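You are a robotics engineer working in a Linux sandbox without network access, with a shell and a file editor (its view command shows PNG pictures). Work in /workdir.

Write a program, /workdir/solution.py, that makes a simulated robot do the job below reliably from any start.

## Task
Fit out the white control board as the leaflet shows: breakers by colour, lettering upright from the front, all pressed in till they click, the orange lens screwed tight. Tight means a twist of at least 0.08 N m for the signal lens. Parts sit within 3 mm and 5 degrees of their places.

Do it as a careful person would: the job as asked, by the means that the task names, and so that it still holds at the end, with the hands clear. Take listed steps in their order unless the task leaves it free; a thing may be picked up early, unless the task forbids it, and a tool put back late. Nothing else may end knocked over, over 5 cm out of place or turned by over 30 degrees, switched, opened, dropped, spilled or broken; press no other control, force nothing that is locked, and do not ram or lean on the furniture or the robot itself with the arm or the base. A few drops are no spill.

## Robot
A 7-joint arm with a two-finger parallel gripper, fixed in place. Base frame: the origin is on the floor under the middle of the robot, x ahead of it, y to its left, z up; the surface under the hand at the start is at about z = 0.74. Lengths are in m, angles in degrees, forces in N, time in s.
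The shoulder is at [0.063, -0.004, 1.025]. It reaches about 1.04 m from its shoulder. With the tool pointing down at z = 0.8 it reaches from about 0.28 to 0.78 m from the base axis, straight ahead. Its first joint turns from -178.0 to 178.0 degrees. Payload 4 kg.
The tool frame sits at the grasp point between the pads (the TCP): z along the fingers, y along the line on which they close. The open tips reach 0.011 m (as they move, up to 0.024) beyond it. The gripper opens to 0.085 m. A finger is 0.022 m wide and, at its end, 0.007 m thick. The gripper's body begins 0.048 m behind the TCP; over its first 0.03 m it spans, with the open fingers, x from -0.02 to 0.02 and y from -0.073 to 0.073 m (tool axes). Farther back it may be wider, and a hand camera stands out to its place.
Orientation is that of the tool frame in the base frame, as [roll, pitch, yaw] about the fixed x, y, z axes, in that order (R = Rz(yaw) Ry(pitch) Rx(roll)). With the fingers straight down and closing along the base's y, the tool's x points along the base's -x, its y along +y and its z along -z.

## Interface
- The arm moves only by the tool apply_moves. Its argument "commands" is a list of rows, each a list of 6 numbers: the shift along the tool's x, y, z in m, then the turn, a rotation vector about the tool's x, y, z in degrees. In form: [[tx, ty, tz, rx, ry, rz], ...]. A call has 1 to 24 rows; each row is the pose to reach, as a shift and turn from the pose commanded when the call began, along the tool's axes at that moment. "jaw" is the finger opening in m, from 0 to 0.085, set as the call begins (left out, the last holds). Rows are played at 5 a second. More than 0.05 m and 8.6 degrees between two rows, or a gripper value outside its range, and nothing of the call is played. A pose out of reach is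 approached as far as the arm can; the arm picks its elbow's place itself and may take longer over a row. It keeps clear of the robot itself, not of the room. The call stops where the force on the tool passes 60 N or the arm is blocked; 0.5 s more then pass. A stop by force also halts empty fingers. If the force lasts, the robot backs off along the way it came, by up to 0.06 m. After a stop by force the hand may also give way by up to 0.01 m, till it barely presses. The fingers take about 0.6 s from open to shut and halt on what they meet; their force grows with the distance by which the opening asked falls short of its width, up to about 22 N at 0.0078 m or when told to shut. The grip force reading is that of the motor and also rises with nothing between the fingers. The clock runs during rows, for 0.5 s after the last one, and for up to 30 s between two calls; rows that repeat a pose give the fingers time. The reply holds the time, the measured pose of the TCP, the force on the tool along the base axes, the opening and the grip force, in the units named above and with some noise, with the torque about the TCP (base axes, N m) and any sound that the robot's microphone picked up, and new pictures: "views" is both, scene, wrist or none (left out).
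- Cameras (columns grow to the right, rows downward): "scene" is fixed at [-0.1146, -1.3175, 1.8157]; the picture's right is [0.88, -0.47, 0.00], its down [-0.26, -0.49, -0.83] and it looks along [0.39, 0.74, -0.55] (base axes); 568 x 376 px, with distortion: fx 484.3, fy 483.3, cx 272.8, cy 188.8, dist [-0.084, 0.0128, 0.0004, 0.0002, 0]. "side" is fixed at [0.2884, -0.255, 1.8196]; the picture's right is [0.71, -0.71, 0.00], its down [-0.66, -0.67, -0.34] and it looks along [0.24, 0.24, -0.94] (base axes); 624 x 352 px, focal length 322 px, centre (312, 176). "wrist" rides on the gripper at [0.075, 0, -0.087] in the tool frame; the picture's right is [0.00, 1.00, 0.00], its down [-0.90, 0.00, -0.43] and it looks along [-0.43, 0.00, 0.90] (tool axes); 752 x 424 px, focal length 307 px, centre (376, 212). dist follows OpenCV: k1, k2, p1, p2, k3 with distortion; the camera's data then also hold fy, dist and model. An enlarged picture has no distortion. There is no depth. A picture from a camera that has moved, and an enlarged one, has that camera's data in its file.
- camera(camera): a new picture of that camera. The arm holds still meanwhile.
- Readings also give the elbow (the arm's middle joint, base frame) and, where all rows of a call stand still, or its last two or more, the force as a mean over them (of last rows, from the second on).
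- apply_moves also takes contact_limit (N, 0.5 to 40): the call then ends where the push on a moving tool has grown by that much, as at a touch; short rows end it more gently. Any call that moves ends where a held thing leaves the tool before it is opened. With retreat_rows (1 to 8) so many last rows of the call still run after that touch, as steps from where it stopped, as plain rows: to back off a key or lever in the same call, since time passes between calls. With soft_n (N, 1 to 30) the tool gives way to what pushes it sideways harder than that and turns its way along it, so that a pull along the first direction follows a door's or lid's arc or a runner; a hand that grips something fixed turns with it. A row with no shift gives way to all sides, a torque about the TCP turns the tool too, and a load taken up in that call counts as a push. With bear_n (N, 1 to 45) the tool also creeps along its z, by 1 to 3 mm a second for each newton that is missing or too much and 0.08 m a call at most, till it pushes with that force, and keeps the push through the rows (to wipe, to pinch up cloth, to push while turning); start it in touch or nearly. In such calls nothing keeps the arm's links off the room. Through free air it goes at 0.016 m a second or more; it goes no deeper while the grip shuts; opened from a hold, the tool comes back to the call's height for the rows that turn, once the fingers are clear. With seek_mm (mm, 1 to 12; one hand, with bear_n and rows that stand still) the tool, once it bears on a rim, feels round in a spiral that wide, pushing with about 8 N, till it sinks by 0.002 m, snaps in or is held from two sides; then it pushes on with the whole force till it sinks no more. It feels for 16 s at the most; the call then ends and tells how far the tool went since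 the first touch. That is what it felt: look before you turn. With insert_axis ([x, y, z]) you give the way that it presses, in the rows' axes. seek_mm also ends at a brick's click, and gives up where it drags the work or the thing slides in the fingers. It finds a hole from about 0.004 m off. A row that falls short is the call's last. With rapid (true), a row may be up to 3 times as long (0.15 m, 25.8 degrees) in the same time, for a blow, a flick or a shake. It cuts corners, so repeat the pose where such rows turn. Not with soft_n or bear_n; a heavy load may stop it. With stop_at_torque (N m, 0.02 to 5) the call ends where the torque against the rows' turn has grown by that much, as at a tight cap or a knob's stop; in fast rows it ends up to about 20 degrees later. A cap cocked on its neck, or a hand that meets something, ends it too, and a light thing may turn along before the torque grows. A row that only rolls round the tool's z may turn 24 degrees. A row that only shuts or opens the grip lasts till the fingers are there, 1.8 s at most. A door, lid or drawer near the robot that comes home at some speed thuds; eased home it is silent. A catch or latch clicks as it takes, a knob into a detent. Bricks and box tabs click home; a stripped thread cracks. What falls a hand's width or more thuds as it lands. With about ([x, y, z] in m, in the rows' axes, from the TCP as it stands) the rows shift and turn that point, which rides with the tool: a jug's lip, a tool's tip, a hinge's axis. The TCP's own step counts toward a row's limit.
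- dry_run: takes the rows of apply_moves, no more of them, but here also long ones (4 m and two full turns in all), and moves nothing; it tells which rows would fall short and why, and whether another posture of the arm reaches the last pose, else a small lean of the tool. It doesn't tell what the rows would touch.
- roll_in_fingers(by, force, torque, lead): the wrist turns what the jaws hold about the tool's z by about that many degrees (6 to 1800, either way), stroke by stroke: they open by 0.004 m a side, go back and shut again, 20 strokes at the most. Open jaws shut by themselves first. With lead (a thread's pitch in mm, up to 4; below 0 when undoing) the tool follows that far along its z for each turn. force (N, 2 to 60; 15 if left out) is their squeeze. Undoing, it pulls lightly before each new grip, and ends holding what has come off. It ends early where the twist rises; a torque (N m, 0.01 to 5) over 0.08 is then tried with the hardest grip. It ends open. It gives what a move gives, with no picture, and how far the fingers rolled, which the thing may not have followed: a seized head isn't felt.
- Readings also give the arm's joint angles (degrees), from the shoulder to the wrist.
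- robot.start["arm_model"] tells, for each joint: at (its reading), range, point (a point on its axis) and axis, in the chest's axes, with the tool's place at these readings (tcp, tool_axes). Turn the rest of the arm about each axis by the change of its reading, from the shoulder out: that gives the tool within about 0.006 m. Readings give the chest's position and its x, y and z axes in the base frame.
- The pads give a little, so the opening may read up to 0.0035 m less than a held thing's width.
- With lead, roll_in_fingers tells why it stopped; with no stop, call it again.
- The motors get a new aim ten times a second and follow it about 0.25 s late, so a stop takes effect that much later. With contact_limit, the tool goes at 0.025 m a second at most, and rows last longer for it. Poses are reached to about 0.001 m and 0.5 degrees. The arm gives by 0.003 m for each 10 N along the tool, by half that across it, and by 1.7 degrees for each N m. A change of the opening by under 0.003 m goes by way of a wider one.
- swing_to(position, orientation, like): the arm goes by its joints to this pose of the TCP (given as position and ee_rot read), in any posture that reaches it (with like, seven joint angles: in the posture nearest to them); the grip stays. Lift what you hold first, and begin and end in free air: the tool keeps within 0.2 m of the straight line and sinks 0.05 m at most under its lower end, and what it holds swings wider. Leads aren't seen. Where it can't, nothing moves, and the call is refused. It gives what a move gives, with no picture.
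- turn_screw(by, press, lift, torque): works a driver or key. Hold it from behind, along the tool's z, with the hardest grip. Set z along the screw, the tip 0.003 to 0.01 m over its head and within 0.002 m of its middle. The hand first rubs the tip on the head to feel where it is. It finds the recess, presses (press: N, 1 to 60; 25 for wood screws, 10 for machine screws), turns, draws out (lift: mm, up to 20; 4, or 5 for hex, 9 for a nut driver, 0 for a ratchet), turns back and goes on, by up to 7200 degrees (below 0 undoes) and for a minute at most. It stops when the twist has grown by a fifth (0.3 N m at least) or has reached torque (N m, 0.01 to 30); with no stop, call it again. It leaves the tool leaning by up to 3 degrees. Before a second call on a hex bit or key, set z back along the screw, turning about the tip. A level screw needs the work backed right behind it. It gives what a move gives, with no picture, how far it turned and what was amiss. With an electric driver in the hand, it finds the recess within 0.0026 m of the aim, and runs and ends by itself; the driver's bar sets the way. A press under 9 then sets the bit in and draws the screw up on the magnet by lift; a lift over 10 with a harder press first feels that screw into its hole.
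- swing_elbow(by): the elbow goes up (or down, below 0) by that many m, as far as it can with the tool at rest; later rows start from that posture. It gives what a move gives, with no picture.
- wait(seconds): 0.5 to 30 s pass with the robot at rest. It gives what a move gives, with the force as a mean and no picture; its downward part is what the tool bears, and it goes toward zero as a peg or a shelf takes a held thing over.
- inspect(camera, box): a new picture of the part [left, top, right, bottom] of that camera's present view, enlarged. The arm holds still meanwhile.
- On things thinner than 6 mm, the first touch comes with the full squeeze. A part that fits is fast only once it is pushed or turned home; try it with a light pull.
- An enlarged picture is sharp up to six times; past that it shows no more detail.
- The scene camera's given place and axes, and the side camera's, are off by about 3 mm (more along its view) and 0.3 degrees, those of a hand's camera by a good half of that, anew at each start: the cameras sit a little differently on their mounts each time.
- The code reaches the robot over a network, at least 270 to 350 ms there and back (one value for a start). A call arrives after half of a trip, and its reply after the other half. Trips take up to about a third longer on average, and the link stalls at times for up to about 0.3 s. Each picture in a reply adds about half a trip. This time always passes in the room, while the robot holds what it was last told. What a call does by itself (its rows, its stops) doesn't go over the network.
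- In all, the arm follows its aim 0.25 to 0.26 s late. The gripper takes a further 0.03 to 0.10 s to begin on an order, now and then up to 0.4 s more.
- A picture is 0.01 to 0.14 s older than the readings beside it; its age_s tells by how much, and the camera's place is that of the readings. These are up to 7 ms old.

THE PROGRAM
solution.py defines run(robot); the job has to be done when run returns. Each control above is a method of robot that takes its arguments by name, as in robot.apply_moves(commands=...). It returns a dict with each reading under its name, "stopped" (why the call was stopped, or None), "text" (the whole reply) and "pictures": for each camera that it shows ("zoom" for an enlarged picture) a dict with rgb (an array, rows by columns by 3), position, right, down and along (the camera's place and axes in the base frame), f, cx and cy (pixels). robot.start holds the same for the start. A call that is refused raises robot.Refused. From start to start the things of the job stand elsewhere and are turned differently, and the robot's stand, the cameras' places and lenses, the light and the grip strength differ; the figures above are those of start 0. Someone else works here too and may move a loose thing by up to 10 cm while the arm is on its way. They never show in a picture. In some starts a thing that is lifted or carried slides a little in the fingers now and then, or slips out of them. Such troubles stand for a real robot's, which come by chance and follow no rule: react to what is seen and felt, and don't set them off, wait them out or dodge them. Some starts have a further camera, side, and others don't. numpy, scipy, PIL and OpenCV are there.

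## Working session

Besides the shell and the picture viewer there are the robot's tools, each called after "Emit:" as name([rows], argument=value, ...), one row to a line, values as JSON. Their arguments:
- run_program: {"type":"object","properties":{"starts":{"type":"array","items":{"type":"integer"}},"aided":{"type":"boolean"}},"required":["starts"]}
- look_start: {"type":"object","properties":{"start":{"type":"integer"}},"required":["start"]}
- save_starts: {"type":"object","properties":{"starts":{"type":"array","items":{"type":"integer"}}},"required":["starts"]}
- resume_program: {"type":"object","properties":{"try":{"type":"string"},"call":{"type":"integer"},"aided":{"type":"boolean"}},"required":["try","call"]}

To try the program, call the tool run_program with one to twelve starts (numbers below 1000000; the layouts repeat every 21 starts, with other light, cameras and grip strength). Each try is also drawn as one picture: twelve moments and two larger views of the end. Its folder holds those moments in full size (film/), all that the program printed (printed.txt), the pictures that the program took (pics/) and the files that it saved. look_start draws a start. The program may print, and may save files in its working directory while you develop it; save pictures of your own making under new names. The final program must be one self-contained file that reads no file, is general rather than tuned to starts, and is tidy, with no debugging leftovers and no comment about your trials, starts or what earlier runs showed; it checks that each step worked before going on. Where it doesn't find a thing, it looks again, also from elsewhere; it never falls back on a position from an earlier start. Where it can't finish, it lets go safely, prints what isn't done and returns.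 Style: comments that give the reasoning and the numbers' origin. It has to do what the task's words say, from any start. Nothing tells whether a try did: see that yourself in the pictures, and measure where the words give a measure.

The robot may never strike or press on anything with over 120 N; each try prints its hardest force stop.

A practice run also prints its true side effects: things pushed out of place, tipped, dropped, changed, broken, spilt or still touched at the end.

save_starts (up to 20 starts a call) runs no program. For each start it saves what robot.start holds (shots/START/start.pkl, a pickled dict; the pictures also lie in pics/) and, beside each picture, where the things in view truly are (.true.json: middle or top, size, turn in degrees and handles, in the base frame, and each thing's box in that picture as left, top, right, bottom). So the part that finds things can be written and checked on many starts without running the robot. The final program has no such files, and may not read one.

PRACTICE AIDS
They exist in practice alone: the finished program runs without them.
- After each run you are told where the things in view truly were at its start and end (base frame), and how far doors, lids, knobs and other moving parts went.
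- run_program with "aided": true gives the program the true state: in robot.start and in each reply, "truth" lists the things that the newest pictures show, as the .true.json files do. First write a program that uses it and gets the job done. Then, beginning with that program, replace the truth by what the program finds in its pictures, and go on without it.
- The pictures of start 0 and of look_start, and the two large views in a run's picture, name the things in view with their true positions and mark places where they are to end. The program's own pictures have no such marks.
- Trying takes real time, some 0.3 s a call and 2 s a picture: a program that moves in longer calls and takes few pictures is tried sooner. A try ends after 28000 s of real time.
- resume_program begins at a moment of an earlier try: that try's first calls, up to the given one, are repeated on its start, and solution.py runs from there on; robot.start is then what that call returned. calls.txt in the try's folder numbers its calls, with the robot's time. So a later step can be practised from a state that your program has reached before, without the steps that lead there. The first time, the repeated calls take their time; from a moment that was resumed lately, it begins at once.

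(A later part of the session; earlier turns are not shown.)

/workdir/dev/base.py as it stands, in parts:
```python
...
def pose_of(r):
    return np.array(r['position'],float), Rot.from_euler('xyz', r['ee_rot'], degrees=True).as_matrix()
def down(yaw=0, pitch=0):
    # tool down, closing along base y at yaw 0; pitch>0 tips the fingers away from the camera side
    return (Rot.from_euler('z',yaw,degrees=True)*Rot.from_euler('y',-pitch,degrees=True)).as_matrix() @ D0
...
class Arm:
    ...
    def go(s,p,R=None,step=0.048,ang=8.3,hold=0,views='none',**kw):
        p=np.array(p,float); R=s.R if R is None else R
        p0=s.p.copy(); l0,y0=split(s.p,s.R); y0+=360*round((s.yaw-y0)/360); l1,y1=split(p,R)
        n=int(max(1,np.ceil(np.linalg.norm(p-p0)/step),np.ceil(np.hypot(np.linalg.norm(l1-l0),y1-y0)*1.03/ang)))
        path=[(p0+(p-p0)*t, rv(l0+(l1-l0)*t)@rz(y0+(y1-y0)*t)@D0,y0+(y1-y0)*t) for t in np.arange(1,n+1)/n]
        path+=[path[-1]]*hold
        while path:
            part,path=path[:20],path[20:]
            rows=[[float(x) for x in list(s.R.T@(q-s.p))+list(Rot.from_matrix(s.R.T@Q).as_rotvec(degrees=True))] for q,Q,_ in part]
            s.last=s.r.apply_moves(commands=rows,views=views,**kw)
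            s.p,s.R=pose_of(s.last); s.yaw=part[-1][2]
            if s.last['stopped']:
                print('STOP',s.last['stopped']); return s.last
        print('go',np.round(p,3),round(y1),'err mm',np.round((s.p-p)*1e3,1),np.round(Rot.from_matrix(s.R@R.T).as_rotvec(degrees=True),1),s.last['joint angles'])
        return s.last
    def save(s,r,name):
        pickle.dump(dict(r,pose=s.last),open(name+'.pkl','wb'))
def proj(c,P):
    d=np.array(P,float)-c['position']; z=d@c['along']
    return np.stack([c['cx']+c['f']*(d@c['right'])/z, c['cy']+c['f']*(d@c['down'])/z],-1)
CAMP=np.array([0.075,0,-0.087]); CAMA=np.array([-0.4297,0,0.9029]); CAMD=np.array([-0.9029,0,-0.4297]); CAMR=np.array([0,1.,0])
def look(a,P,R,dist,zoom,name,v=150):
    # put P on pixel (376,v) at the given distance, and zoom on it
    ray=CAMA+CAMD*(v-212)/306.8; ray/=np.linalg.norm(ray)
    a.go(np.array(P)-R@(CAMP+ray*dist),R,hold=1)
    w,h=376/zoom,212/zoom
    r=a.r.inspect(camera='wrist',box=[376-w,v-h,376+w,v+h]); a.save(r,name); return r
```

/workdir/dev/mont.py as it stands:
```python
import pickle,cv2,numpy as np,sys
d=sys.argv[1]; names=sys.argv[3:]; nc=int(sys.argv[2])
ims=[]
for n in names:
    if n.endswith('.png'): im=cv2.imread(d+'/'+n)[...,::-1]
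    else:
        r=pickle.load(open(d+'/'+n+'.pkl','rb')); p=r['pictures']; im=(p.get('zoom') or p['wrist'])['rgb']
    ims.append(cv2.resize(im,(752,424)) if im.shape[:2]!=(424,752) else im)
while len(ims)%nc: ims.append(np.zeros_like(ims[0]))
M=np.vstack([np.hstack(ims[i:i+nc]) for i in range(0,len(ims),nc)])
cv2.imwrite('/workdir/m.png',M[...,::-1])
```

```bash
cd /workdir; head -52 runs/008_start0/printed.txt | cut -c1-230; python3 dev/mont.py runs/008_start0 2 h0 h1 h3 h4 h5 h6 h7 h8
```

```text
go [0.55 0.2  0.95] -90 err mm [ 0.2 -1.2 -1.1] [-0.1  0.2 -0.1] [28.7, 34.4, 11.7, 77.3, -7.0, 69.3, 73.4]
go [0.613 0.283 0.851] -184 err mm [-0.5  2.   1. ] [-0.   0.   0.3] [40.6, 54.2, 31.2, 61.5, -26.4, 70.8, -15.5]
go [0.613 0.283 0.784] -184 err mm [0.5 0.6 1.1] [-0.   0.  -0.1] [40.8, 59.0, 30.9, 65.0, -29.6, 63.3, -13.5]
go [0.613 0.283 0.784] -184 err mm [ 0.1  0.1 -0.2] [-0.   0.  -0.1] [40.8, 59.1, 30.9, 65.2, -29.6, 63.1, -13.4]
grip 10.3 [0.6131, 0.2831, 0.7837] [180.0, 0.0, -4.1] F [0.0, 0.4, 0.0] M [-0.02, 0.0, 0.02] 0.0341 21.8 None {'mean force': [0.07, 0.22, 0.02]}
STOP stopped in row 2: the held thing left the tool; the commanded pose is now the measured one
lift 12.4 [0.6122, 0.282, 0.8509] [-179.8, -0.3, -4.2] F [-0.1, -0.6, 0.4] M [-0.01, -0.02, 0.01] 0.0001 17.1 stopped in row 2: the held thing left the tool; the commanded pose is now the measured one {'stopped in row 2': 'the hel
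   truth {'name': 'speed controller', 'centre': [0.613, 0.28, 0.763], 'size': [0.07, 0.034, 0.024], 'yaw': -11.0, 'tilt': 0, 'foot_top_z': [0.751, 0.775]}
go [0.612 0.131 0.858] -90 err mm [0.  0.1 0. ] [-0.1 -0.3  0.3] [17.8, 44.4, 8.4, 75.9, -6.6, 59.9, 81.8]
go [0.612 0.131 0.8  ] -90 err mm [-0.5  0.9 -0.5] [ 0.   0.3 -0.4] [17.3, 49.2, 7.5, 78.2, -7.1, 53.3, 81.5]
go [0.612 0.131 0.8  ] -90 err mm [0.4 0.2 0.9] [-0.   0.2  0.1] [17.1, 49.1, 7.3, 78.1, -7.0, 53.4, 82.0]
   truth {'name': 'speed controller', 'centre': [0.613, 0.28, 0.763], 'size': [0.07, 0.034, 0.024], 'yaw': -11.0, 'tilt': 0, 'foot_top_z': [0.751, 0.775]}
push 19.8 [0.6125, 0.1305, 0.7995] [-179.7, 0.0, 90.1] F [0.1, 0.4, 0.2] M [-0.04, -0.03, -0.01] 0.0001 16.7 None {}
push 20.8 [0.6135, 0.1302, 0.7984] [-179.8, 0.0, 90.1] F [-0.1, 0.2, -0.3] M [0.03, -0.03, -0.02] 0.0001 16.6 None {}
push 21.9 [0.6128, 0.1306, 0.796] [-179.7, 0.0, 90.1] F [-0.4, 0.1, -0.1] M [0.0, -0.02, -0.03] 0.0001 16.3 None {}
push 22.9 [0.6128, 0.1301, 0.7948] [-179.8, 0.0, 90.2] F [0.1, 0.3, 0.3] M [0.02, 0.02, -0.03] 0.0001 16.1 None {}
push 23.9 [0.6129, 0.1302, 0.7937] [-179.7, 0.0, 90.1] F [0.3, 0.4, -0.3] M [0.05, -0.01, -0.02] 0.0001 16.7 None {}
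push 24.9 [0.6129, 0.1301, 0.7916] [-179.7, 0.0, 90.1] F [0.2, -0.5, -0.2] M [0.04, 0.04, 0.02] 0.0001 16.9 None {}
push 25.9 [0.613, 0.1302, 0.7903] [-179.8, 0.0, 90.1] F [0.3, -0.5, 1.3] M [0.01, -0.03, 0.0] 0.0001 16.5 None {}
push 26.9 [0.6133, 0.1301, 0.7888] [-179.7, 0.0, 90.1] F [-0.6, -0.8, 0.6] M [0.0, 0.03, -0.01] 0.0001 16.7 None {}
push 28.0 [0.6132, 0.1301, 0.787] [-179.7, 0.0, 90.1] F [0.2, -0.1, 0.1] M [0.01, 0.0, 0.02] 0.0001 16.4 None {}
push 29.0 [0.6129, 0.1301, 0.7859] [-179.7, 0.0, 90.1] F [-0.5, 1.0, 0.1] M [0.01, -0.03, -0.01] 0.0001 16.9 None {}
push 30.0 [0.613, 0.13, 0.7846] [-179.7, 0.0, 90.1] F [0.1, 0.2, 0.2] M [0.0, 0.01, -0.03] 0.0001 16.7 None {}
push 31.0 [0.613, 0.1302, 0.7831] [-179.8, 0.0, 90.1] F [-0.7, -0.9, 1.8] M [0.0, 0.01, -0.02] 0.0001 16.2 None {}
   truth {'name': 'speed controller', 'centre': [0.613, 0.28, 0.763], 'size': [0.07, 0.034, 0.024], 'yaw': -11.0, 'tilt': 0, 'foot_top_z': [0.751, 0.775]}
back 32.9 [0.6126, 0.13, 0.7917] [-179.8, 0.0, 90.1] F [-0.2, -0.9, 0.3] M [-0.02, -0.03, -0.03] 0.0001 16.4 None {}
back 34.0 [0.6129, 0.1299, 0.7952] [-179.8, 0.0, 90.1] F [-0.7, -0.4, 1.1] M [-0.05, 0.0, -0.01] 0.0001 17.1 None {}
open 35.6 [0.6128, 0.1298, 0.7949] [-180.0, -0.4, 90.1] F [-0.1, -0.3, -0.6] M [0.01, -0.01, 0.0] 0.0496 0.1 None {'mean force': [-0.24, 0.03, 0.19]}
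go [0.612 0.131 0.878] -90 err mm [0.2 0.4 0. ] [-0.2 -0.2  0.1] [17.8, 43.1, 8.3, 74.4, -6.0, 62.8, 81.2]
go [0.512 0.244 0.867] -180 err mm [ 0.4  0.  -0.1] [ 0.   0.1 -0.2] [47.8, 40.4, 32.8, 88.4, -24.3, 58.5, -8.5]
go [0.512 0.244 0.795] -180 err mm [ 0.6  0.  -1. ] [-0.1  0.2 -0.1] [45.5, 46.6, 28.9, 91.7, -27.7, 49.2, -5.8]
go [0.512 0.244 0.795] -180 err mm [-0.5  0.4  0.5] [ 0.   0.1 -0.1] [45.6, 46.3, 29.0, 92.0, -27.7, 49.1, -5.8]
grip 43.9 [0.5116, 0.2444, 0.7954] [180.0, 0.1, 0.4] F [0.7, -0.5, 0.5] M [-0.03, 0.01, 0.02] 0.0103 22.2 None {'mean force': [0.08, 0.27, 0.0]}
go [0.512 0.244 0.817] -180 err mm [-0.7 -0.3  1.5] [-0.   0.1  0.4] [46.0, 44.1, 29.7, 91.3, -26.1, 51.8, -6.4]
lift 45.3 [0.5113, 0.2437, 0.8185] [180.0, 0.1, 0.4] F [-1.0, -0.4, -0.7] M [-0.01, -0.03, 0.0] 0.0103 21.6 None {}
go [0.512 0.244 0.867] -180 err mm [-1.  -0.6 -0.6] [ 0.2 -0.5 -0.1] [47.3, 39.7, 31.5, 89.4, -23.4, 57.1, -9.1]
lift 46.5 [0.511, 0.2434, 0.8664] [-179.8, -0.5, -0.1] F [0.3, -0.3, -0.5] M [-0.01, 0.01, 0.05] 0.0103 22.4 None {}
   truth {'name': 'orange breaker', 'centre': [0.512, 0.243, 0.842], 'size': [0.01, 0.03, 0.034], 'yaw': -90.0, 'tilt': 1, 'foot_top_z': [0.825, 0.859]}
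go [0.61  0.048 0.87 ] -180 err mm [-0.2  1.6 -1.8] [-0.2  0.2  0.1] [21.7, 44.4, 30.6, 78.9, -23.3, 63.2, 12.4]
go [0.61  0.048 0.826] -180 err mm [ 1.1 -1.6  1.3] [ 0.1 -0.1 -0.3] [21.4, 47.7, 30.7, 81.7, -26.6, 57.8, 14.9]
go [0.61  0.048 0.826] -180 err mm [-0.9  0.2 -0.4] [0.1 0.  0.2] [21.7, 47.6, 30.5, 82.1, -26.5, 57.5, 15.1]
   truth {'name': 'orange breaker', 'centre': [0.611, 0.048, 0.801], 'size': [0.01, 0.03, 0.034], 'yaw': -90.0, 'tilt': 0, 'foot_top_z': [0.784, 0.818]}
push 52.4 [0.61, 0.0482, 0.8242] [-179.9, 0.0, 0.2] F [1.2, -0.2, -0.5] M [-0.01, 0.02, 0.0] 0.0103 21.5 None {}
push 53.4 [0.61, 0.048, 0.823] [-179.9, 0.0, 0.2] F [0.1, -1.0, -0.9] M [-0.03, 0.03, 0.01] 0.0103 21.1 None {}
push 54.4 [0.6106, 0.0486, 0.8223] [-179.9, -0.1, 0.2] F [-0.4, -0.1, 2.1] M [-0.01, -0.02, 0.0] 0.0103 22.1 None {}
push 55.4 [0.6096, 0.0487, 0.8194] [-179.9, 0.1, 0.2] F [-1.1, 0.1, 0.0] M [0.02, 0.05, -0.04] 0.0103 21.9 None {}
push 56.5 [0.6097, 0.0486, 0.8191] [-179.9, 0.2, 0.2] F [-3.3, -1.2, 0.9] M [-0.01, 0.11, 0.01] 0.0103 21.5 None {}
push 57.5 [0.6096, 0.0483, 0.8171] [-179.9, 0.2, 0.2] F [-3.6, 0.2, 1.9] M [0.0, 0.12, -0.05] 0.0103 21.6 None {}
push 58.5 [0.6097, 0.0485, 0.816] [-179.9, 0.2, 0.2] F [-3.2, 0.8, 1.7] M [0.02, 0.15, 0.03] 0.0103 21.9 None {}
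push 59.5 [0.6098, 0.0486, 0.816] [-179.9, 0.3, 0.1] F [-5.4, -0.8, 3.6] M [-0.01, 0.16, 0.04] 0.0103 22.2 None {}
push 60.6 [0.6094, 0.0489, 0.8152] [-179.9, 0.2, 0.2] F [-4.8, 0.9, 4.7] M [-0.01, 0.09, -0.05] 0.0103 21.9 None {'heard': 'snap'}
push 61.6 [0.6093, 0.0489, 0.8152] [-179.9, 0.1, 0.2] F [-4.6, 0.9, 7.2] M [-0.05, 0.15, -0.01] 0.0103 21.9 None {}
```

View /workdir/m.png

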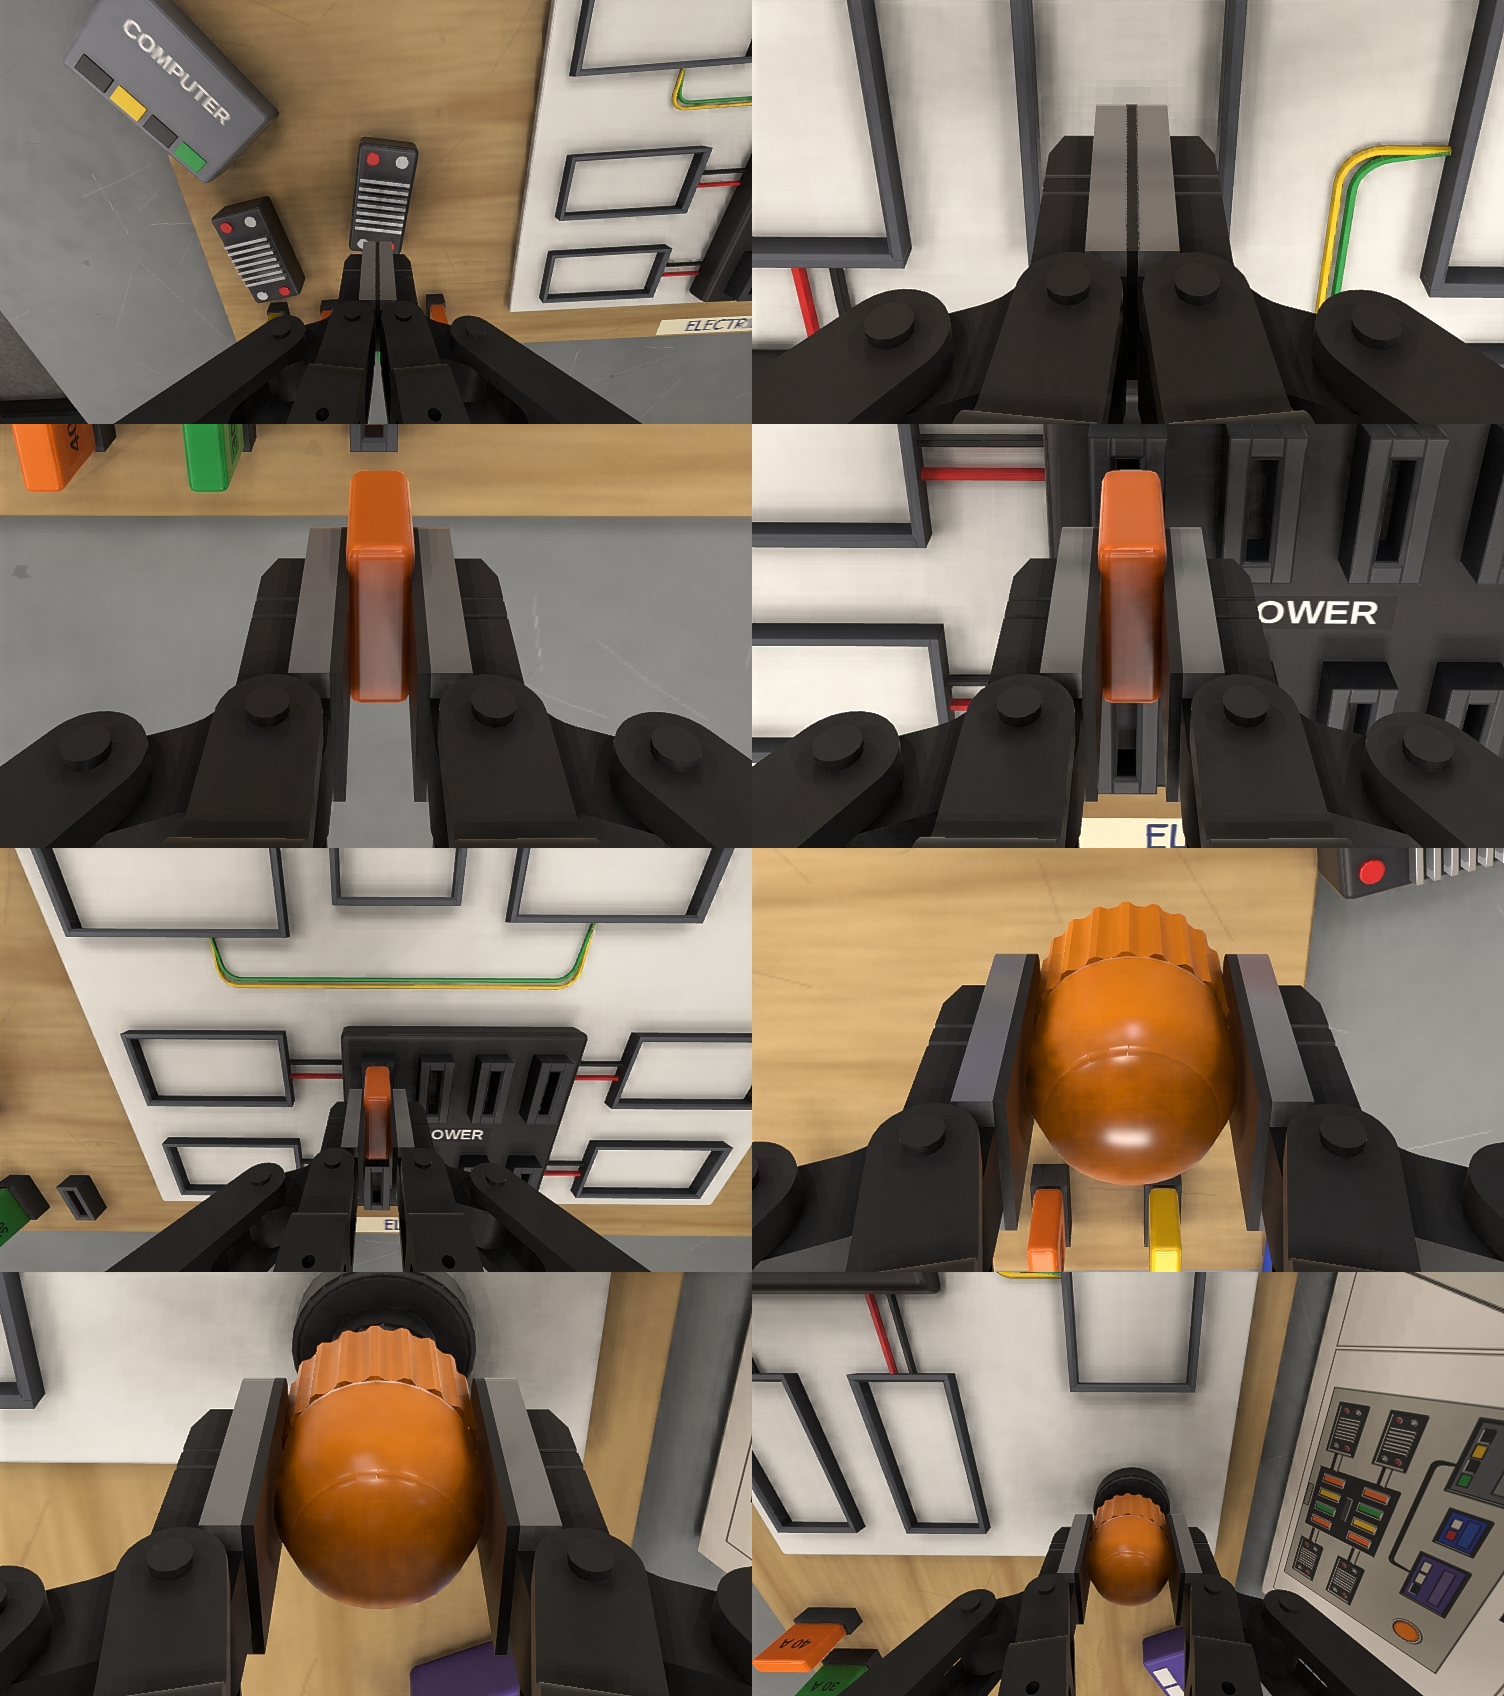

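```bash
cd /workdir; sed -n 53,72p runs/008_start0/printed.txt | cut -c1-230; ls -l --time-style=full-iso runs/008_start0/*.pkl runs/008_start0/film.png| awk '{print $7,$9}'; sed -n '1,8p;60,76p' runs/008_start0/calls.txt
```

```text
push 62.6 [0.6093, 0.0489, 0.8152] [-179.9, 0.1, 0.2] F [-6.0, 0.5, 9.0] M [-0.01, 0.19, -0.02] 0.0103 22.2 None {}
push 63.6 [0.6093, 0.0489, 0.8152] [-179.9, 0.1, 0.1] F [-7.4, 0.3, 11.6] M [-0.03, 0.22, -0.03] 0.0103 21.6 None {}
push 64.6 [0.6093, 0.0489, 0.8151] [-179.8, 0.1, 0.1] F [-6.8, -0.1, 14.6] M [0.03, 0.23, 0.0] 0.0103 21.6 None {}
push 65.7 [0.6093, 0.0489, 0.8151] [-179.8, 0.0, 0.2] F [-8.3, 0.7, 16.3] M [0.0, 0.19, -0.03] 0.0103 22.1 None {}
   truth {'name': 'orange breaker', 'centre': [0.61, 0.049, 0.791], 'size': [0.01, 0.03, 0.034], 'yaw': -90.0, 'tilt': 0, 'foot_top_z': [0.774, 0.808]}
open 68.0 [0.6093, 0.0489, 0.8152] [-179.9, 0.0, 0.2] F [-0.3, 0.0, 0.3] M [-0.02, 0.0, -0.05] 0.02 0.0 None {'mean force': [-0.28, -0.07, 0.14]}
go [0.61  0.048 0.9  ] -180 err mm [ 1.1 -1.5 -9.3] [-0.3 -0.1  0.2] [21.9, 42.8, 31.6, 77.6, -22.7, 65.8, 12.3]
go [ 0.665 -0.334  0.901] -180 err mm [-1.8  1.  -1.4] [ 0.4  0.2 -0.1] [-23.1, 64.1, 29.0, 27.9, -26.1, 91.4, 36.1]
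go [ 0.665 -0.334  0.781] -180 err mm [ 1.  -0.3  0.6] [-0.2  0.2 -0.3] [-20.7, 69.4, 29.2, 38.9, -27.8, 76.1, 38.8]
go [ 0.665 -0.334  0.781] -180 err mm [ 0.   0.  -0.3] [ 0.2 -0.1  0.3] [-20.9, 69.2, 28.8, 39.7, -28.0, 75.6, 39.8]
grip 76.2 [0.665, -0.334, 0.7808] [-179.8, -0.1, 0.2] F [0.6, -0.1, 0.4] M [0.03, 0.02, 0.03] 0.031 21.4 None {'mean force': [-0.08, -0.14, -0.12]}
go [ 0.665 -0.334  0.871] -180 err mm [-0.3  0.7  0.8] [-0.3 -0.1 -0.2] [-21.8, 64.2, 29.1, 33.2, -25.8, 85.9, 37.0]
lift 77.5 [0.6647, -0.3333, 0.8718] [179.7, -0.1, -0.2] F [0.2, 0.0, -0.9] M [0.02, -0.02, -0.01] 0.031 21.8 None {}
   truth {'name': 'signal lens', 'centre': [0.665, -0.334, 0.862], 'size': [0.032, 0.032, 0.037], 'yaw': 15.0, 'tilt': 0, 'foot_top_z': [0.843, 0.881]}
go [ 0.706 -0.134  0.868] -90 err mm [-1.1 -0.5 -2. ] [0.2 0.  0.1] [-7.3, 57.5, 13.6, 46.8, -11.9, 76.8, 107.5]
go [ 0.706 -0.134  0.82 ] -90 err mm [2.2 0.2 4.3] [ 0.  -0.5  0.1] [-6.4, 59.8, 14.9, 50.0, -13.6, 71.1, 108.5]
go [ 0.706 -0.134  0.82 ] -90 err mm [-0.9  0.1 -4.4] [-0.3  0.5  0.1] [-6.3, 60.7, 14.8, 49.7, -13.2, 71.4, 108.2]
   truth {'name': 'signal lens', 'centre': [0.706, -0.135, 0.806], 'size': [0.032, 0.032, 0.037], 'yaw': 105.0, 'tilt': 1, 'foot_top_z': [0.787, 0.824]}
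touch 85.7 [0.706, -0.1333, 0.8069] [-179.6, 0.2, 90.1] F [-0.5, 1.2, 0.1] M [-0.09, -0.03, -0.01] 0.031 21.5 stopped in row 5: the force on the tool changed by as much as was asked; the commanded pose now lies on the row's line, 
   truth {'name': 'signal lens', 'centre': [0.705, -0.135, 0.798], 'size': [0.032, 0.032, 0.037], 'yaw': 105.0, 'tilt': 0, 'foot_top_z': [0.779, 0.817]}
00:00:00.000000000 runs/008_start0/film.png
06:03:02.087405777 runs/008_start0/h0.pkl
06:03:07.287899402 runs/008_start0/h1.pkl
06:03:18.259593080 runs/008_start0/h2.pkl
06:03:33.639799589 runs/008_start0/h3.pkl
06:03:38.484436295 runs/008_start0/h4.pkl
06:04:05.059064466 runs/008_start0/h5.pkl
06:04:18.556307395 runs/008_start0/h6.pkl
06:04:27.075895819 runs/008_start0/h7.pkl
06:04:32.244152849 runs/008_start0/h8.pkl
06:06:32.469884621 runs/008_start0/h9.pkl
1 3.2 s apply_moves
2 6.4 s apply_moves
3 7.7 s apply_moves
4 8.7 s apply_moves
5 10.3 s apply_moves
6 12.4 s apply_moves
7 12.7 s camera
8 16.1 s apply_moves
60 76.2 s apply_moves
61 77.5 s apply_moves
62 77.8 s inspect
63 81.4 s apply_moves
64 82.5 s apply_moves
65 83.5 s apply_moves
66 83.8 s inspect
67 85.7 s apply_moves
68 86.0 s camera
69 88.2 s apply_moves
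70 90.2 s apply_moves
71 92.2 s apply_moves
72 94.2 s apply_moves
73 148.4 s roll_in_fingers
74 160.6 s roll_in_fingers
75 160.9 s camera
76 162.5 s apply_moves
```

```bash
cd /workdir; python3 - <<'E'
import re
s=open('dev/base.py').read()
s=s.replace("s.p,s.R=pose_of(s.last); s.yaw=part[-1][2]","s.p,s.R,s.yaw=part[-1]")
s=s.replace("print('STOP',s.last['stopped']); return s.last","print('STOP',s.last['stopped']); s.p,s.R=pose_of(s.last); return s.last")
s=s.replace("        print('go',np.round(p,3),round(y1),'err mm',np.round((s.p-p)*1e3,1),np.round(Rot.from_matrix(s.R@R.T)","        mp,mR=pose_of(s.last)\n        print('go',np.round(p,3),round(y1),'err mm',np.round((mp-p)*1e3,1),np.round(Rot.from_matrix(mR@R.T)")
open('dev/base.py','w').write(s)
E
cat > dev/e3.py <<'E'
def run(robot):
    print('t0',time.time())
    a=Arm(robot)
    T=robot.start['truth']
    br=np.array([t['centre'] for t in T if 'yellow' in t['name'] and t['tilt']==0 and t['yaw']==-90]+[[0,0,0]])
    g=[t['centre'] for t in T if 'green' in t['name'] and t['tilt']==0 and t['yaw']==-90][0]
    ym=np.median([t['centre'][1] for t in T if 'breaker' in t['name']])
    C=np.array([g[0]+0.1165,g[1]-np.sign(g[1]-ym)*0.275,0.758]); print('C',C)
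    for k,(dx,dy,h,yaw,pit) in enumerate([(-0.02,0.32,0.36,-90,-20),(-0.02,0.08,0.34,-90,-15),(-0.0,0,0.36,-180,0),(-0.02,-0.08,0.34,-270,-15),(-0.02,-0.32,0.36,-270,-20)]):
        R=down(yaw,pit); r=a.go(C+[dx,dy,h]-R@CAMP,R,hold=2,views='wrist'); a.save(r,f'v{k}')
        if k==3:
            u,v=proj(r['pictures']['wrist'],C+[0.185,-0.125,0.03]); print(u,v)
            r=robot.inspect(camera='wrist',box=[max(0,u-94),max(0,v-53),max(0,u-94)+188,max(0,v-53)+106]); a.save(r,'leaf')
    odd=[t for t in T if (t['tilt']>0 and 'breaker' in t['name'])]+[t for t in T if 'comp' in t['name']]
    for k,t in enumerate(sorted(odd,key=lambda t:t['centre'][1])):
        P=np.array(t['centre']); az=np.degrees(np.arctan2(P[1],P[0]))
        look(a,P,down(az-200,-15),0.21,2.5,f'o{k}a')
        look(a,P,down(az-110,10),0.21,2.5,f'o{k}b')
    sc=robot.start['pictures']['scene']; d=sc['position'][:2]-[0.4,0]; yaw=np.degrees(np.arctan2(d[1],d[0]))
    P=sc['position']+sc['along']*0.75-sc['right']*0.1; P[2]=max(P[2],1.0); P[0]=min(P[0],0.55); d=sc['position']-P
    yaw=np.degrees(np.arctan2(d[1],d[0])); pit=np.degrees(np.arctan2(d[2],np.hypot(d[0],d[1])))
    for k,(R,jaw) in enumerate([(down(yaw,pit),0.02),(down(yaw-90,0),0.06)]):
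        a.go(P,R,hold=2,jaw=jaw)
        u,v=proj(sc,P-R[:,2]*0.05)
        r=robot.inspect(camera='scene',box=[u-105,v-70,u+105,v+70]); a.save(r,f'g{k}')
    print('t1',time.time())
E
cat dev/base.py dev/e3.py > solution.py
```

```text
(no output)
```

Emit:
run_program(starts=[1,3,7,12], aided=true)

```text
start 1: the program ran to its end; ended at 47 s after 18 calls; force stops 0; side effects: none; picture: runs/009_start1/film.png
truly, at the start (base frame, m): orange breaker middle [0.622, 0.159, 0.756], turned 138.0 degrees; green breaker middle [0.612, -0.315, 0.77], turned -90.0 degrees; yellow breaker middle [0.612, 0.315, 0.77], turned -90.0 degrees; orange breaker middle [0.612, -0.355, 0.77], turned -90.0 degrees; orange breaker middle [0.612, 0.275, 0.77], turned -90.0 degrees; yellow breaker middle [0.612, -0.395, 0.77], turned -90.0 degrees; green breaker middle [0.614, 0.215, 0.768], turned -78.0 degrees; orange breaker middle [0.612, -0.275, 0.77], turned -90.0 degrees; speed controller middle [0.9, 0.265, 0.752], turned -94.0 degrees; speed controller middle [0.605, 0.387, 0.759], turned -41.0 degrees; speed controller middle [0.525, -0.333, 0.752], turned 89.0 degrees; speed controller middle [0.552, -0.187, 0.759], turned -106.0 degrees; robot computer middle [0.723, 0.232, 0.763], turned 104.0 degrees; voltage regulator middle [0.553, -0.409, 0.756], turned 86.0 degrees; robot radio middle [0.685, -0.453, 0.759], turned -131.0 degrees; signal lens middle [0.766, -0.402, 0.77], turned 86.0 degrees
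truly, at the end (base frame, m): orange breaker middle [0.622, 0.159, 0.756], turned 138.0 degrees; green breaker middle [0.612, -0.315, 0.77], turned -90.0 degrees; yellow breaker middle [0.612, 0.315, 0.77], turned -90.0 degrees; orange breaker middle [0.612, -0.355, 0.77], turned -90.0 degrees; orange breaker middle [0.612, 0.275, 0.77], turned -90.0 degrees; yellow breaker middle [0.612, -0.395, 0.77], turned -90.0 degrees; green breaker middle [0.614, 0.215, 0.768], turned -78.0 degrees; orange breaker middle [0.612, -0.275, 0.77], turned -90.0 degrees; speed controller middle [0.9, 0.265, 0.752], turned -94.0 degrees; speed controller middle [0.605, 0.387, 0.759], turned -41.0 degrees; speed controller middle [0.525, -0.333, 0.752], turned 89.0 degrees; speed controller middle [0.552, -0.187, 0.759], turned -106.0 degrees; robot computer middle [0.723, 0.232, 0.763], turned 104.0 degrees; voltage regulator middle [0.553, -0.409, 0.756], turned 86.0 degrees; robot radio middle [0.685, -0.453, 0.759], turned -131.0 degrees; signal lens middle [0.766, -0.402, 0.77], turned 86.0 degrees
t0 1797919810.2188296
C [ 0.7285 -0.04    0.758 ]
go [0.708 0.239 1.011] -90 err mm [-0.1  0.8  0.5] [-0.1 -0.   0.3] [5.4, 59.7, -36.7, 23.5, 12.9, 93.8, 68.6]
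go [ 0.708 -0.01   0.995] -90 err mm [-0.1 -0.6  0. ] [0.  0.1 0. ] [-15.9, 57.3, -34.8, 30.6, 13.8, 96.0, 87.3]
go [ 0.654 -0.04   1.031] -180 err mm [-0.1 -0.2  0.4] [ 0.1 -0.2  0.2] [-10.1, 42.7, -15.8, 47.7, 10.5, 90.6, -1.3]
go [ 0.708 -0.07   0.995] -270 err mm [ 0.1 -0.1 -0.1] [-0.2 -0.1 -0.1] [2.8, 52.5, 6.7, 35.2, 9.9, 92.0, -88.4]
162.66852119341885 108.90683654145211
go [ 0.708 -0.319  1.011] -270 err mm [-0.2  0.5 -0.6] [ 0.1 -0.3  0.1] [-18.1, 66.3, 10.9, 3.3, 8.5, 102.8, -65.7]
go [0.569 0.164 0.863] -186 err mm [ 0.1 -1.   0.5] [0.  0.2 0.2] [14.5, 34.2, -10.5, 99.0, 22.0, 36.1, -44.6]
go [0.622 0.156 0.875] -96 err mm [ 0.  -1.   0.6] [ 0.1  0.1 -0.1] [5.4, 52.8, -33.1, 63.7, 34.9, 77.6, 45.7]
go [0.67  0.234 0.87 ] -182 err mm [-0.7  0.1  0.7] [0.1 0.2 0. ] [16.7, 47.1, -14.2, 71.6, 22.2, 50.8, -39.9]
go [0.723 0.229 0.882] -92 err mm [-2.1 -1.3 -0.6] [-0.1 -0.6  0.1] [22.9, 77.1, -16.1, 1.1, 25.7, 105.4, 66.9]
go [ 0.405 -0.135  1.   ] -121 err mm [ 0.6 -1.4 -0.5] [-0.2  0.1  0.1] [-2.6, 23.4, -6.4, 97.0, 31.0, 82.9, 44.9]
go [ 0.405 -0.135  1.   ] -211 err mm [ 0.  -0.4  0.6] [-0.   0.1  0.1] [-14.8, 11.3, 8.2, 102.6, -1.7, 66.3, -7.5]
t1 1797919854.9800558

start 3: the program ran to its end; ended at 51 s after 22 calls; force stops 0; side effects: none; picture: runs/009_start3/film.png
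truly, at the start (base frame, m): orange breaker middle [0.512, 0.445, 0.77], turned -90.0 degrees; green breaker middle [0.512, -0.065, 0.77], turned -90.0 degrees; yellow breaker middle [0.512, 0.565, 0.77], turned -90.0 degrees; orange breaker middle [0.512, -0.105, 0.77], turned -90.0 degrees; orange breaker middle [0.512, 0.528, 0.771], turned -90.0 degrees; yellow breaker middle [0.512, -0.145, 0.77], turned -90.0 degrees; green breaker middle [0.505, 0.506, 0.763], turned 90.0 degrees; orange breaker middle [0.512, -0.025, 0.77], turned -90.0 degrees; speed controller middle [0.421, 0.209, 0.752], turned 93.0 degrees; speed controller middle [0.604, 0.552, 0.763], turned -14.0 degrees; speed controller middle [0.628, -0.218, 0.752], turned -176.0 degrees; speed controller middle [0.417, 0.06, 0.752], turned -99.0 degrees; robot computer middle [0.515, 0.653, 0.758], turned -49.0 degrees; voltage regulator middle [0.429, -0.016, 0.75], turned 78.0 degrees; robot radio middle [0.764, -0.124, 0.761], turned 57.0 degrees; signal lens middle [0.685, -0.157, 0.77], turned -160.0 degrees
truly, at the end (base frame, m): orange breaker middle [0.512, 0.445, 0.77], turned -90.0 degrees; green breaker middle [0.512, -0.065, 0.77], turned -90.0 degrees; yellow breaker middle [0.512, 0.565, 0.77], turned -90.0 degrees; orange breaker middle [0.512, -0.105, 0.77], turned -90.0 degrees; orange breaker middle [0.512, 0.528, 0.771], turned -90.0 degrees; yellow breaker middle [0.512, -0.145, 0.77], turned -90.0 degrees; green breaker middle [0.505, 0.506, 0.763], turned 90.0 degrees; orange breaker middle [0.512, -0.025, 0.77], turned -90.0 degrees; speed controller middle [0.421, 0.209, 0.752], turned 93.0 degrees; speed controller middle [0.604, 0.552, 0.763], turned -14.0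 degrees; speed controller middle [0.628, -0.218, 0.752], turned -176.0 degrees; speed controller middle [0.417, 0.06, 0.752], turned -99.0 degrees; robot computer middle [0.515, 0.653, 0.758], turned -49.0 degrees; voltage regulator middle [0.429, -0.016, 0.75], turned 78.0 degrees; robot radio middle [0.764, -0.124, 0.761], turned 57.0 degrees; signal lens middle [0.685, -0.157, 0.77], turned -160.0 degrees
t0 1797919809.609568
C [0.6285 0.21   0.758 ]
go [0.608 0.489 1.011] -90 err mm [ 0.3 -1.6 -0.2] [ 0.   0.3 -0.1] [36.5, 58.9, 11.5, 20.1, -26.9, 90.4, 55.6]
go [0.608 0.24  0.995] -90 err mm [-0.7  1.  -1.5] [0.1 0.  0.1] [23.5, 38.8, 15.0, 63.0, -24.8, 77.1, 83.3]
go [0.554 0.21  1.031] -180 err mm [ 0.3 -0.2 -0.5] [ 0.1 -0.  -0.1] [43.1, 35.2, 39.5, 66.2, -21.6, 85.6, -7.6]
go [0.608 0.18  0.995] -270 err mm [ 0.   0.3 -1.3] [-0.1 -0.2  0.1] [47.7, 52.8, 62.8, 53.3, -30.1, 94.3, -91.0]
164.71777740085358 106.72454775745298
go [ 0.608 -0.069  1.011] -270 err mm [ 0.5 -2.4  1.2] [ 0.1  0.1 -0.1] [33.3, 46.2, 66.0, 68.2, -22.9, 81.0, -66.9]
go [0.457 0.483 0.87 ] -155 err mm [-3.8  0.4 -1.5] [0.  0.2 0.1] [70.2, 44.7, 28.9, 80.0, -18.8, 46.6, -14.6]
go [0.506 0.503 0.882] -65 err mm [ 0.1 -1.1 -0.3] [-0.1  0.  -0.2] [54.4, 64.9, 9.9, 28.1, 0.2, 91.7, 65.0]
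go [0.464 0.505 0.878] -154 err mm [0.2 0.2 0.5] [-0.  -0.1 -0.1] [69.0, 46.6, 27.9, 73.6, -17.3, 50.5, -16.1]
go [0.514 0.525 0.89 ] -64 err mm [-0.5 -0.5  0.5] [ 0.2 -0.1  0.1] [53.3, 75.3, 13.6, 2.4, -4.1, 106.5, 65.5]
go [0.47  0.625 0.865] -148 err mm [-0.2 -0.5  0.2] [0.2 0.  0. ] [66.2, 61.2, 21.6, 42.2, -13.7, 64.8, -21.6]
go [0.517 0.65  0.877] -58 err mm [-31.  -18.   -9.4] [ 18.2  -7.6 -58.8] [59.4, 76.8, 18.6, 3.2, -11.1, 92.4, 4.2]
go [0.407 0.043 1.017] -100 err mm [-514.5  363.4 -205.4] [ 18.2  -8.  -58.6] [96.2, 39.1, 3.5, 108.1, -42.3, 45.8, -36.7]
go [0.407 0.043 1.017] -190 err mm [-511.2  365.6 -207.2] [ 18.4  -7.6 -58.7] [167.8, 58.1, 72.7, 111.6, -51.4, 48.5, -143.1]
t1 1797919857.8125315

start 7: the program ran to its end; ended at 62 s after 27 calls; force stops 0; side effects: none; picture: runs/009_start7/film.png
truly, at the start (base frame, m): orange breaker middle [0.512, 0.145, 0.77], turned -90.0 degrees; green breaker middle [0.512, -0.364, 0.771], turned -88.0 degrees; yellow breaker middle [0.512, 0.265, 0.77], turned -90.0 degrees; orange breaker middle [0.525, -0.385, 0.764], turned -88.0 degrees; orange breaker middle [0.512, 0.225, 0.77], turned -90.0 degrees; yellow breaker middle [0.512, -0.445, 0.77], turned -90.0 degrees; green breaker middle [0.512, 0.185, 0.77], turned -90.0 degrees; orange breaker middle [0.519, -0.294, 0.756], turned 93.0 degrees; speed controller middle [0.436, 0.311, 0.752], turned -140.0 degrees; speed controller middle [0.444, 0.161, 0.752], turned 91.0 degrees; speed controller middle [0.463, -0.505, 0.758], turned 152.0 degrees; speed controller middle [0.772, -0.52, 0.752], turned 165.0 degrees; robot computer middle [0.52, 0.328, 0.76], turned 90.0 degrees; voltage regulator middle [0.632, -0.508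, 0.757], turned 79.0 degrees; robot radio middle [0.796, -0.386, 0.757], turned 117.0 degrees; signal lens middle [0.64, -0.445, 0.77], turned -90.0 degrees
truly, at the end (base frame, m): orange breaker middle [0.512, 0.145, 0.77], turned -90.0 degrees; green breaker middle [0.512, -0.364, 0.771], turned -88.0 degrees; yellow breaker middle [0.512, 0.265, 0.77], turned -90.0 degrees; orange breaker middle [0.525, -0.385, 0.764], turned -88.0 degrees; orange breaker middle [0.512, 0.225, 0.77], turned -90.0 degrees; yellow breaker middle [0.512, -0.445, 0.77], turned -90.0 degrees; green breaker middle [0.512, 0.185, 0.77], turned -90.0 degrees; orange breaker middle [0.519, -0.294, 0.756], turned 93.0 degrees; speed controller middle [0.436, 0.311, 0.752], turned -140.0 degrees; speed controller middle [0.444, 0.161, 0.752], turned 91.0 degrees; speed controller middle [0.463, -0.505, 0.758], turned 152.0 degrees; speed controller middle [0.772, -0.52, 0.752], turned 165.0 degrees; robot computer middle [0.52, 0.328, 0.76], turned 90.0 degrees; voltage regulator middle [0.632, -0.508, 0.757], turned 79.0 degrees; robot radio middle [0.796, -0.386, 0.757], turned 117.0 degrees; signal lens middle [0.64, -0.445, 0.77], turned -90.0 degrees
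t0 1797919811.2479095
C [ 0.6285 -0.09    0.758 ]
go [0.608 0.189 1.011] -90 err mm [ 0.4  0.5 -0.6] [ 0.   0.2 -0.1] [15.7, 36.2, 13.9, 66.0, -28.7, 78.5, 91.1]
go [ 0.608 -0.06   0.995] -90 err mm [ 0.8  0.4 -0.1] [ 0.1 -0.1 -0. ] [-6.4, 38.2, 16.2, 64.1, -24.2, 84.7, 113.2]
go [ 0.554 -0.09   1.031] -180 err mm [0.1 0.1 0.6] [ 0.2 -0.2  0. ] [14.5, 30.7, 43.5, 74.7, -21.0, 82.3, 27.6]
go [ 0.608 -0.12   0.995] -270 err mm [-0.4  0.9 -0.1] [ 0.1 -0.3  0.1] [26.8, 47.3, 68.4, 70.1, -30.8, 80.1, -57.0]
165.19736392154363 105.66771205791999
go [ 0.608 -0.369  1.011] -270 err mm [ 0.  -1.1  1.5] [-0.   0.  -0.1] [-3.9, 53.2, 64.8, 50.9, -33.7, 81.4, -41.5]
go [ 0.495 -0.341  0.871] -236 err mm [-0.2  1.1 -0.2] [ 0.1 -0.1  0.2] [-7.2, 39.9, 44.8, 97.3, -35.9, 41.8, 9.9]
go [ 0.522 -0.387  0.883] -146 err mm [ 0.6 -0.3  0.3] [0.  0.  0.3] [-24.6, 51.4, 24.7, 59.9, -9.8, 74.3, 77.9]
go [ 0.482 -0.32   0.878] -235 err mm [ 0.5 -0.   0.2] [ 0.1 -0.   0. ] [-5.1, 36.7, 44.8, 101.3, -34.0, 40.3, 9.3]
go [ 0.509 -0.366  0.89 ] -145 err mm [ 0.4 -0.6  0.1] [-0.  -0.3  0. ] [-23.0, 47.5, 23.8, 66.5, -8.2, 71.2, 77.4]
go [ 0.484 -0.253  0.863] -230 err mm [ 0.2 -0.3  0.5] [ 0.  -0.2  0.1] [1.3, 33.8, 42.2, 109.2, -33.4, 33.6, 9.7]
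go [ 0.516 -0.296  0.875] -140 err mm [ 0.6 -0.2  0.3] [0. 0. 0.] [-16.3, 43.9, 21.5, 76.4, -5.7, 64.8, 75.5]
go [0.468 0.317 0.867] -168 err mm [ 0.2 -0.4  0.4] [ 0.  0. -0.] [61.9, 33.3, 29.2, 103.4, -15.9, 34.1, -14.3]
go [0.521 0.325 0.879] -78 err mm [-0.  -0.3 -0.3] [ 0.2  0.1 -0.2] [42.4, 45.8, 5.3, 69.5, 5.3, 69.4, 61.5]
go [ 0.325 -0.277  1.026] -116 err mm [-0.8 -0.6 -0.6] [-0.1 -0.1  0.1] [13.3, 15.4, 35.6, 110.4, 35.8, 65.1, 68.0]
go [ 0.325 -0.277  1.026] -206 err mm [0.2 0.1 0.2] [-0.1 -0.   0.1] [-7.1, 14.4, 50.0, 98.4, -11.5, 72.4, 34.0]
t1 1797919870.7653134

start 12: the program ran to its end; ended at 51 s after 20 calls; force stops 0; side effects: none; picture: runs/009_start12/film.png
truly, at the start (base frame, m): orange breaker middle [0.512, 0.095, 0.77], turned -90.0 degrees; green breaker middle [0.512, -0.415, 0.77], turned -90.0 degrees; yellow breaker middle [0.512, 0.215, 0.77], turned -90.0 degrees; orange breaker middle [0.512, -0.455, 0.77], turned -90.0 degrees; orange breaker middle [0.457, 0.198, 0.75], turned 177.0 degrees; yellow breaker middle [0.512, -0.495, 0.77], turned -90.0 degrees; green breaker middle [0.512, 0.135, 0.77], turned -90.0 degrees; orange breaker middle [0.512, -0.375, 0.77], turned -90.0 degrees; speed controller middle [0.505, 0.299, 0.752], turned 47.0 degrees; speed controller middle [0.59, 0.296, 0.758], turned 71.0 degrees; speed controller middle [0.417, -0.258, 0.752], turned -58.0 degrees; speed controller middle [0.766, -0.416, 0.763], turned 120.0 degrees; robot computer middle [0.763, 0.178, 0.763], turned 35.0 degrees; voltage regulator middle [0.597, -0.405, 0.761], turned -150.0 degrees; robot radio middle [0.434, -0.343, 0.756], turned -13.0 degrees; signal lens middle [0.63, -0.499, 0.77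], turned 152.0 degrees
truly, at the end (base frame, m): orange breaker middle [0.512, 0.095, 0.77], turned -90.0 degrees; green breaker middle [0.512, -0.415, 0.77], turned -90.0 degrees; yellow breaker middle [0.512, 0.215, 0.77], turned -90.0 degrees; orange breaker middle [0.512, -0.455, 0.77], turned -90.0 degrees; orange breaker middle [0.457, 0.198, 0.75], turned 177.0 degrees; yellow breaker middle [0.512, -0.495, 0.77], turned -90.0 degrees; green breaker middle [0.512, 0.135, 0.77], turned -90.0 degrees; orange breaker middle [0.512, -0.375, 0.77], turned -90.0 degrees; speed controller middle [0.505, 0.299, 0.752], turned 47.0 degrees; speed controller middle [0.59, 0.296, 0.758], turned 71.0 degrees; speed controller middle [0.417, -0.258, 0.752], turned -58.0 degrees; speed controller middle [0.766, -0.416, 0.763], turned 120.0 degrees; robot computer middle [0.763, 0.178, 0.763], turned 35.0 degrees; voltage regulator middle [0.597, -0.405, 0.761], turned -150.0 degrees; robot radio middle [0.434, -0.343, 0.756], turned -13.0 degrees; signal lens middle [0.63, -0.499, 0.77], turned 152.0 degrees
t0 1797919808.979578
C [ 0.6285 -0.14    0.758 ]
go [0.608 0.139 1.011] -90 err mm [-0.3  0.2  0.4] [-0.1 -0.1 -0. ] [-18.6, 42.5, -46.7, 66.2, 10.9, 75.2, 70.0]
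go [ 0.608 -0.11   0.995] -90 err mm [-0.7 -0.7  0.6] [0.2 0.1 0. ] [-37.6, 46.4, -43.5, 58.5, 14.8, 85.6, 92.7]
go [ 0.554 -0.14   1.031] -180 err mm [-0.1 -0.3  0.3] [-0.  -0.1 -0.1] [-27.0, 30.3, -19.5, 70.3, 9.8, 80.9, 8.4]
go [ 0.608 -0.17   0.995] -270 err mm [-0.1  0.1  0. ] [ 0.1 -0.  -0.1] [-6.5, 36.2, 5.8, 66.7, 11.6, 74.6, -81.8]
163.90396062263915 107.65570478673195
go [ 0.608 -0.419  1.011] -270 err mm [-0.1 -0.8  0.2] [0.1 0.2 0.1] [-27.1, 49.1, 8.8, 40.7, 10.4, 80.0, -58.5]
go [0.71  0.184 0.87 ] -187 err mm [0.1 0.2 0.1] [-0.  -0.2 -0.1] [11.5, 50.1, -15.4, 65.7, 23.4, 53.6, -39.3]
go [0.763 0.175 0.882] -97 err mm [-10.5   0.4  -1.6] [  1.6  -5.4 -14.7] [17.3, 76.5, -23.7, 3.1, 32.1, 101.5, 51.1]
go [0.404 0.195 0.857] -177 err mm [  9.6  90.4 -33.3] [  1.7  -5.4 -14.5] [65.5, 32.8, 21.6, 117.6, 14.0, 19.9, -72.5]
go [0.457 0.195 0.869] -87 err mm [  6.7  77.7 -28.5] [  1.5  -5.3 -14.5] [29.2, 40.4, -16.8, 91.7, 24.2, 55.3, 21.0]
go [0.55  0.151 1.   ] -242 err mm [-20.8  53.8 -22.7] [  1.4  -5.3 -14.5] [-8.2, 36.4, -8.6, 89.3, -45.2, 71.2, -51.9]
go [0.55  0.151 1.   ] -332 err mm [-19.6  53.9 -23.2] [  1.5  -5.3 -14.6] [47.3, 29.6, 36.6, 85.4, -18.2, 65.5, -175.3]
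t1 1797919857.6752942
```

```bash
cd /workdir; for d in runs/009* runs/01[0-2]*; do echo $d; ls -l --time-style=full-iso $d/v0.pkl $d/g1.pkl | awk '{print $7}'; done
```

```text
runs/009_start1
06:10:54.979610296
06:10:13.222305387
runs/009_start12
06:10:57.674907734
06:10:16.995950826
runs/009_start3
06:10:57.812151898
06:10:12.671888757
runs/009_start7
06:11:10.764941823
06:10:19.112430524
runs/01[0-2]*ls: cannot access 'runs/01[0-2]*/v0.pkl': No such file or directory
ls: cannot access 'runs/01[0-2]*/g1.pkl': No such file or directory
```

```bash
cd /workdir; python3 dev/mont.py runs 2 009_start1/v0 009_start1/v1 009_start1/v2 009_start1/v3 009_start1/v4 009_start1/leaf 009_start3/leaf 009_start12/leaf; cp m.png m1.png; python3 dev/mont.py runs 2 009_start1/o0a 009_start1/o0b 009_start3/o0a 009_start3/o0b 009_start7/o0b 009_start7/o3a 009_start7/g0 009_start7/g1
```

```text
(no output)
```

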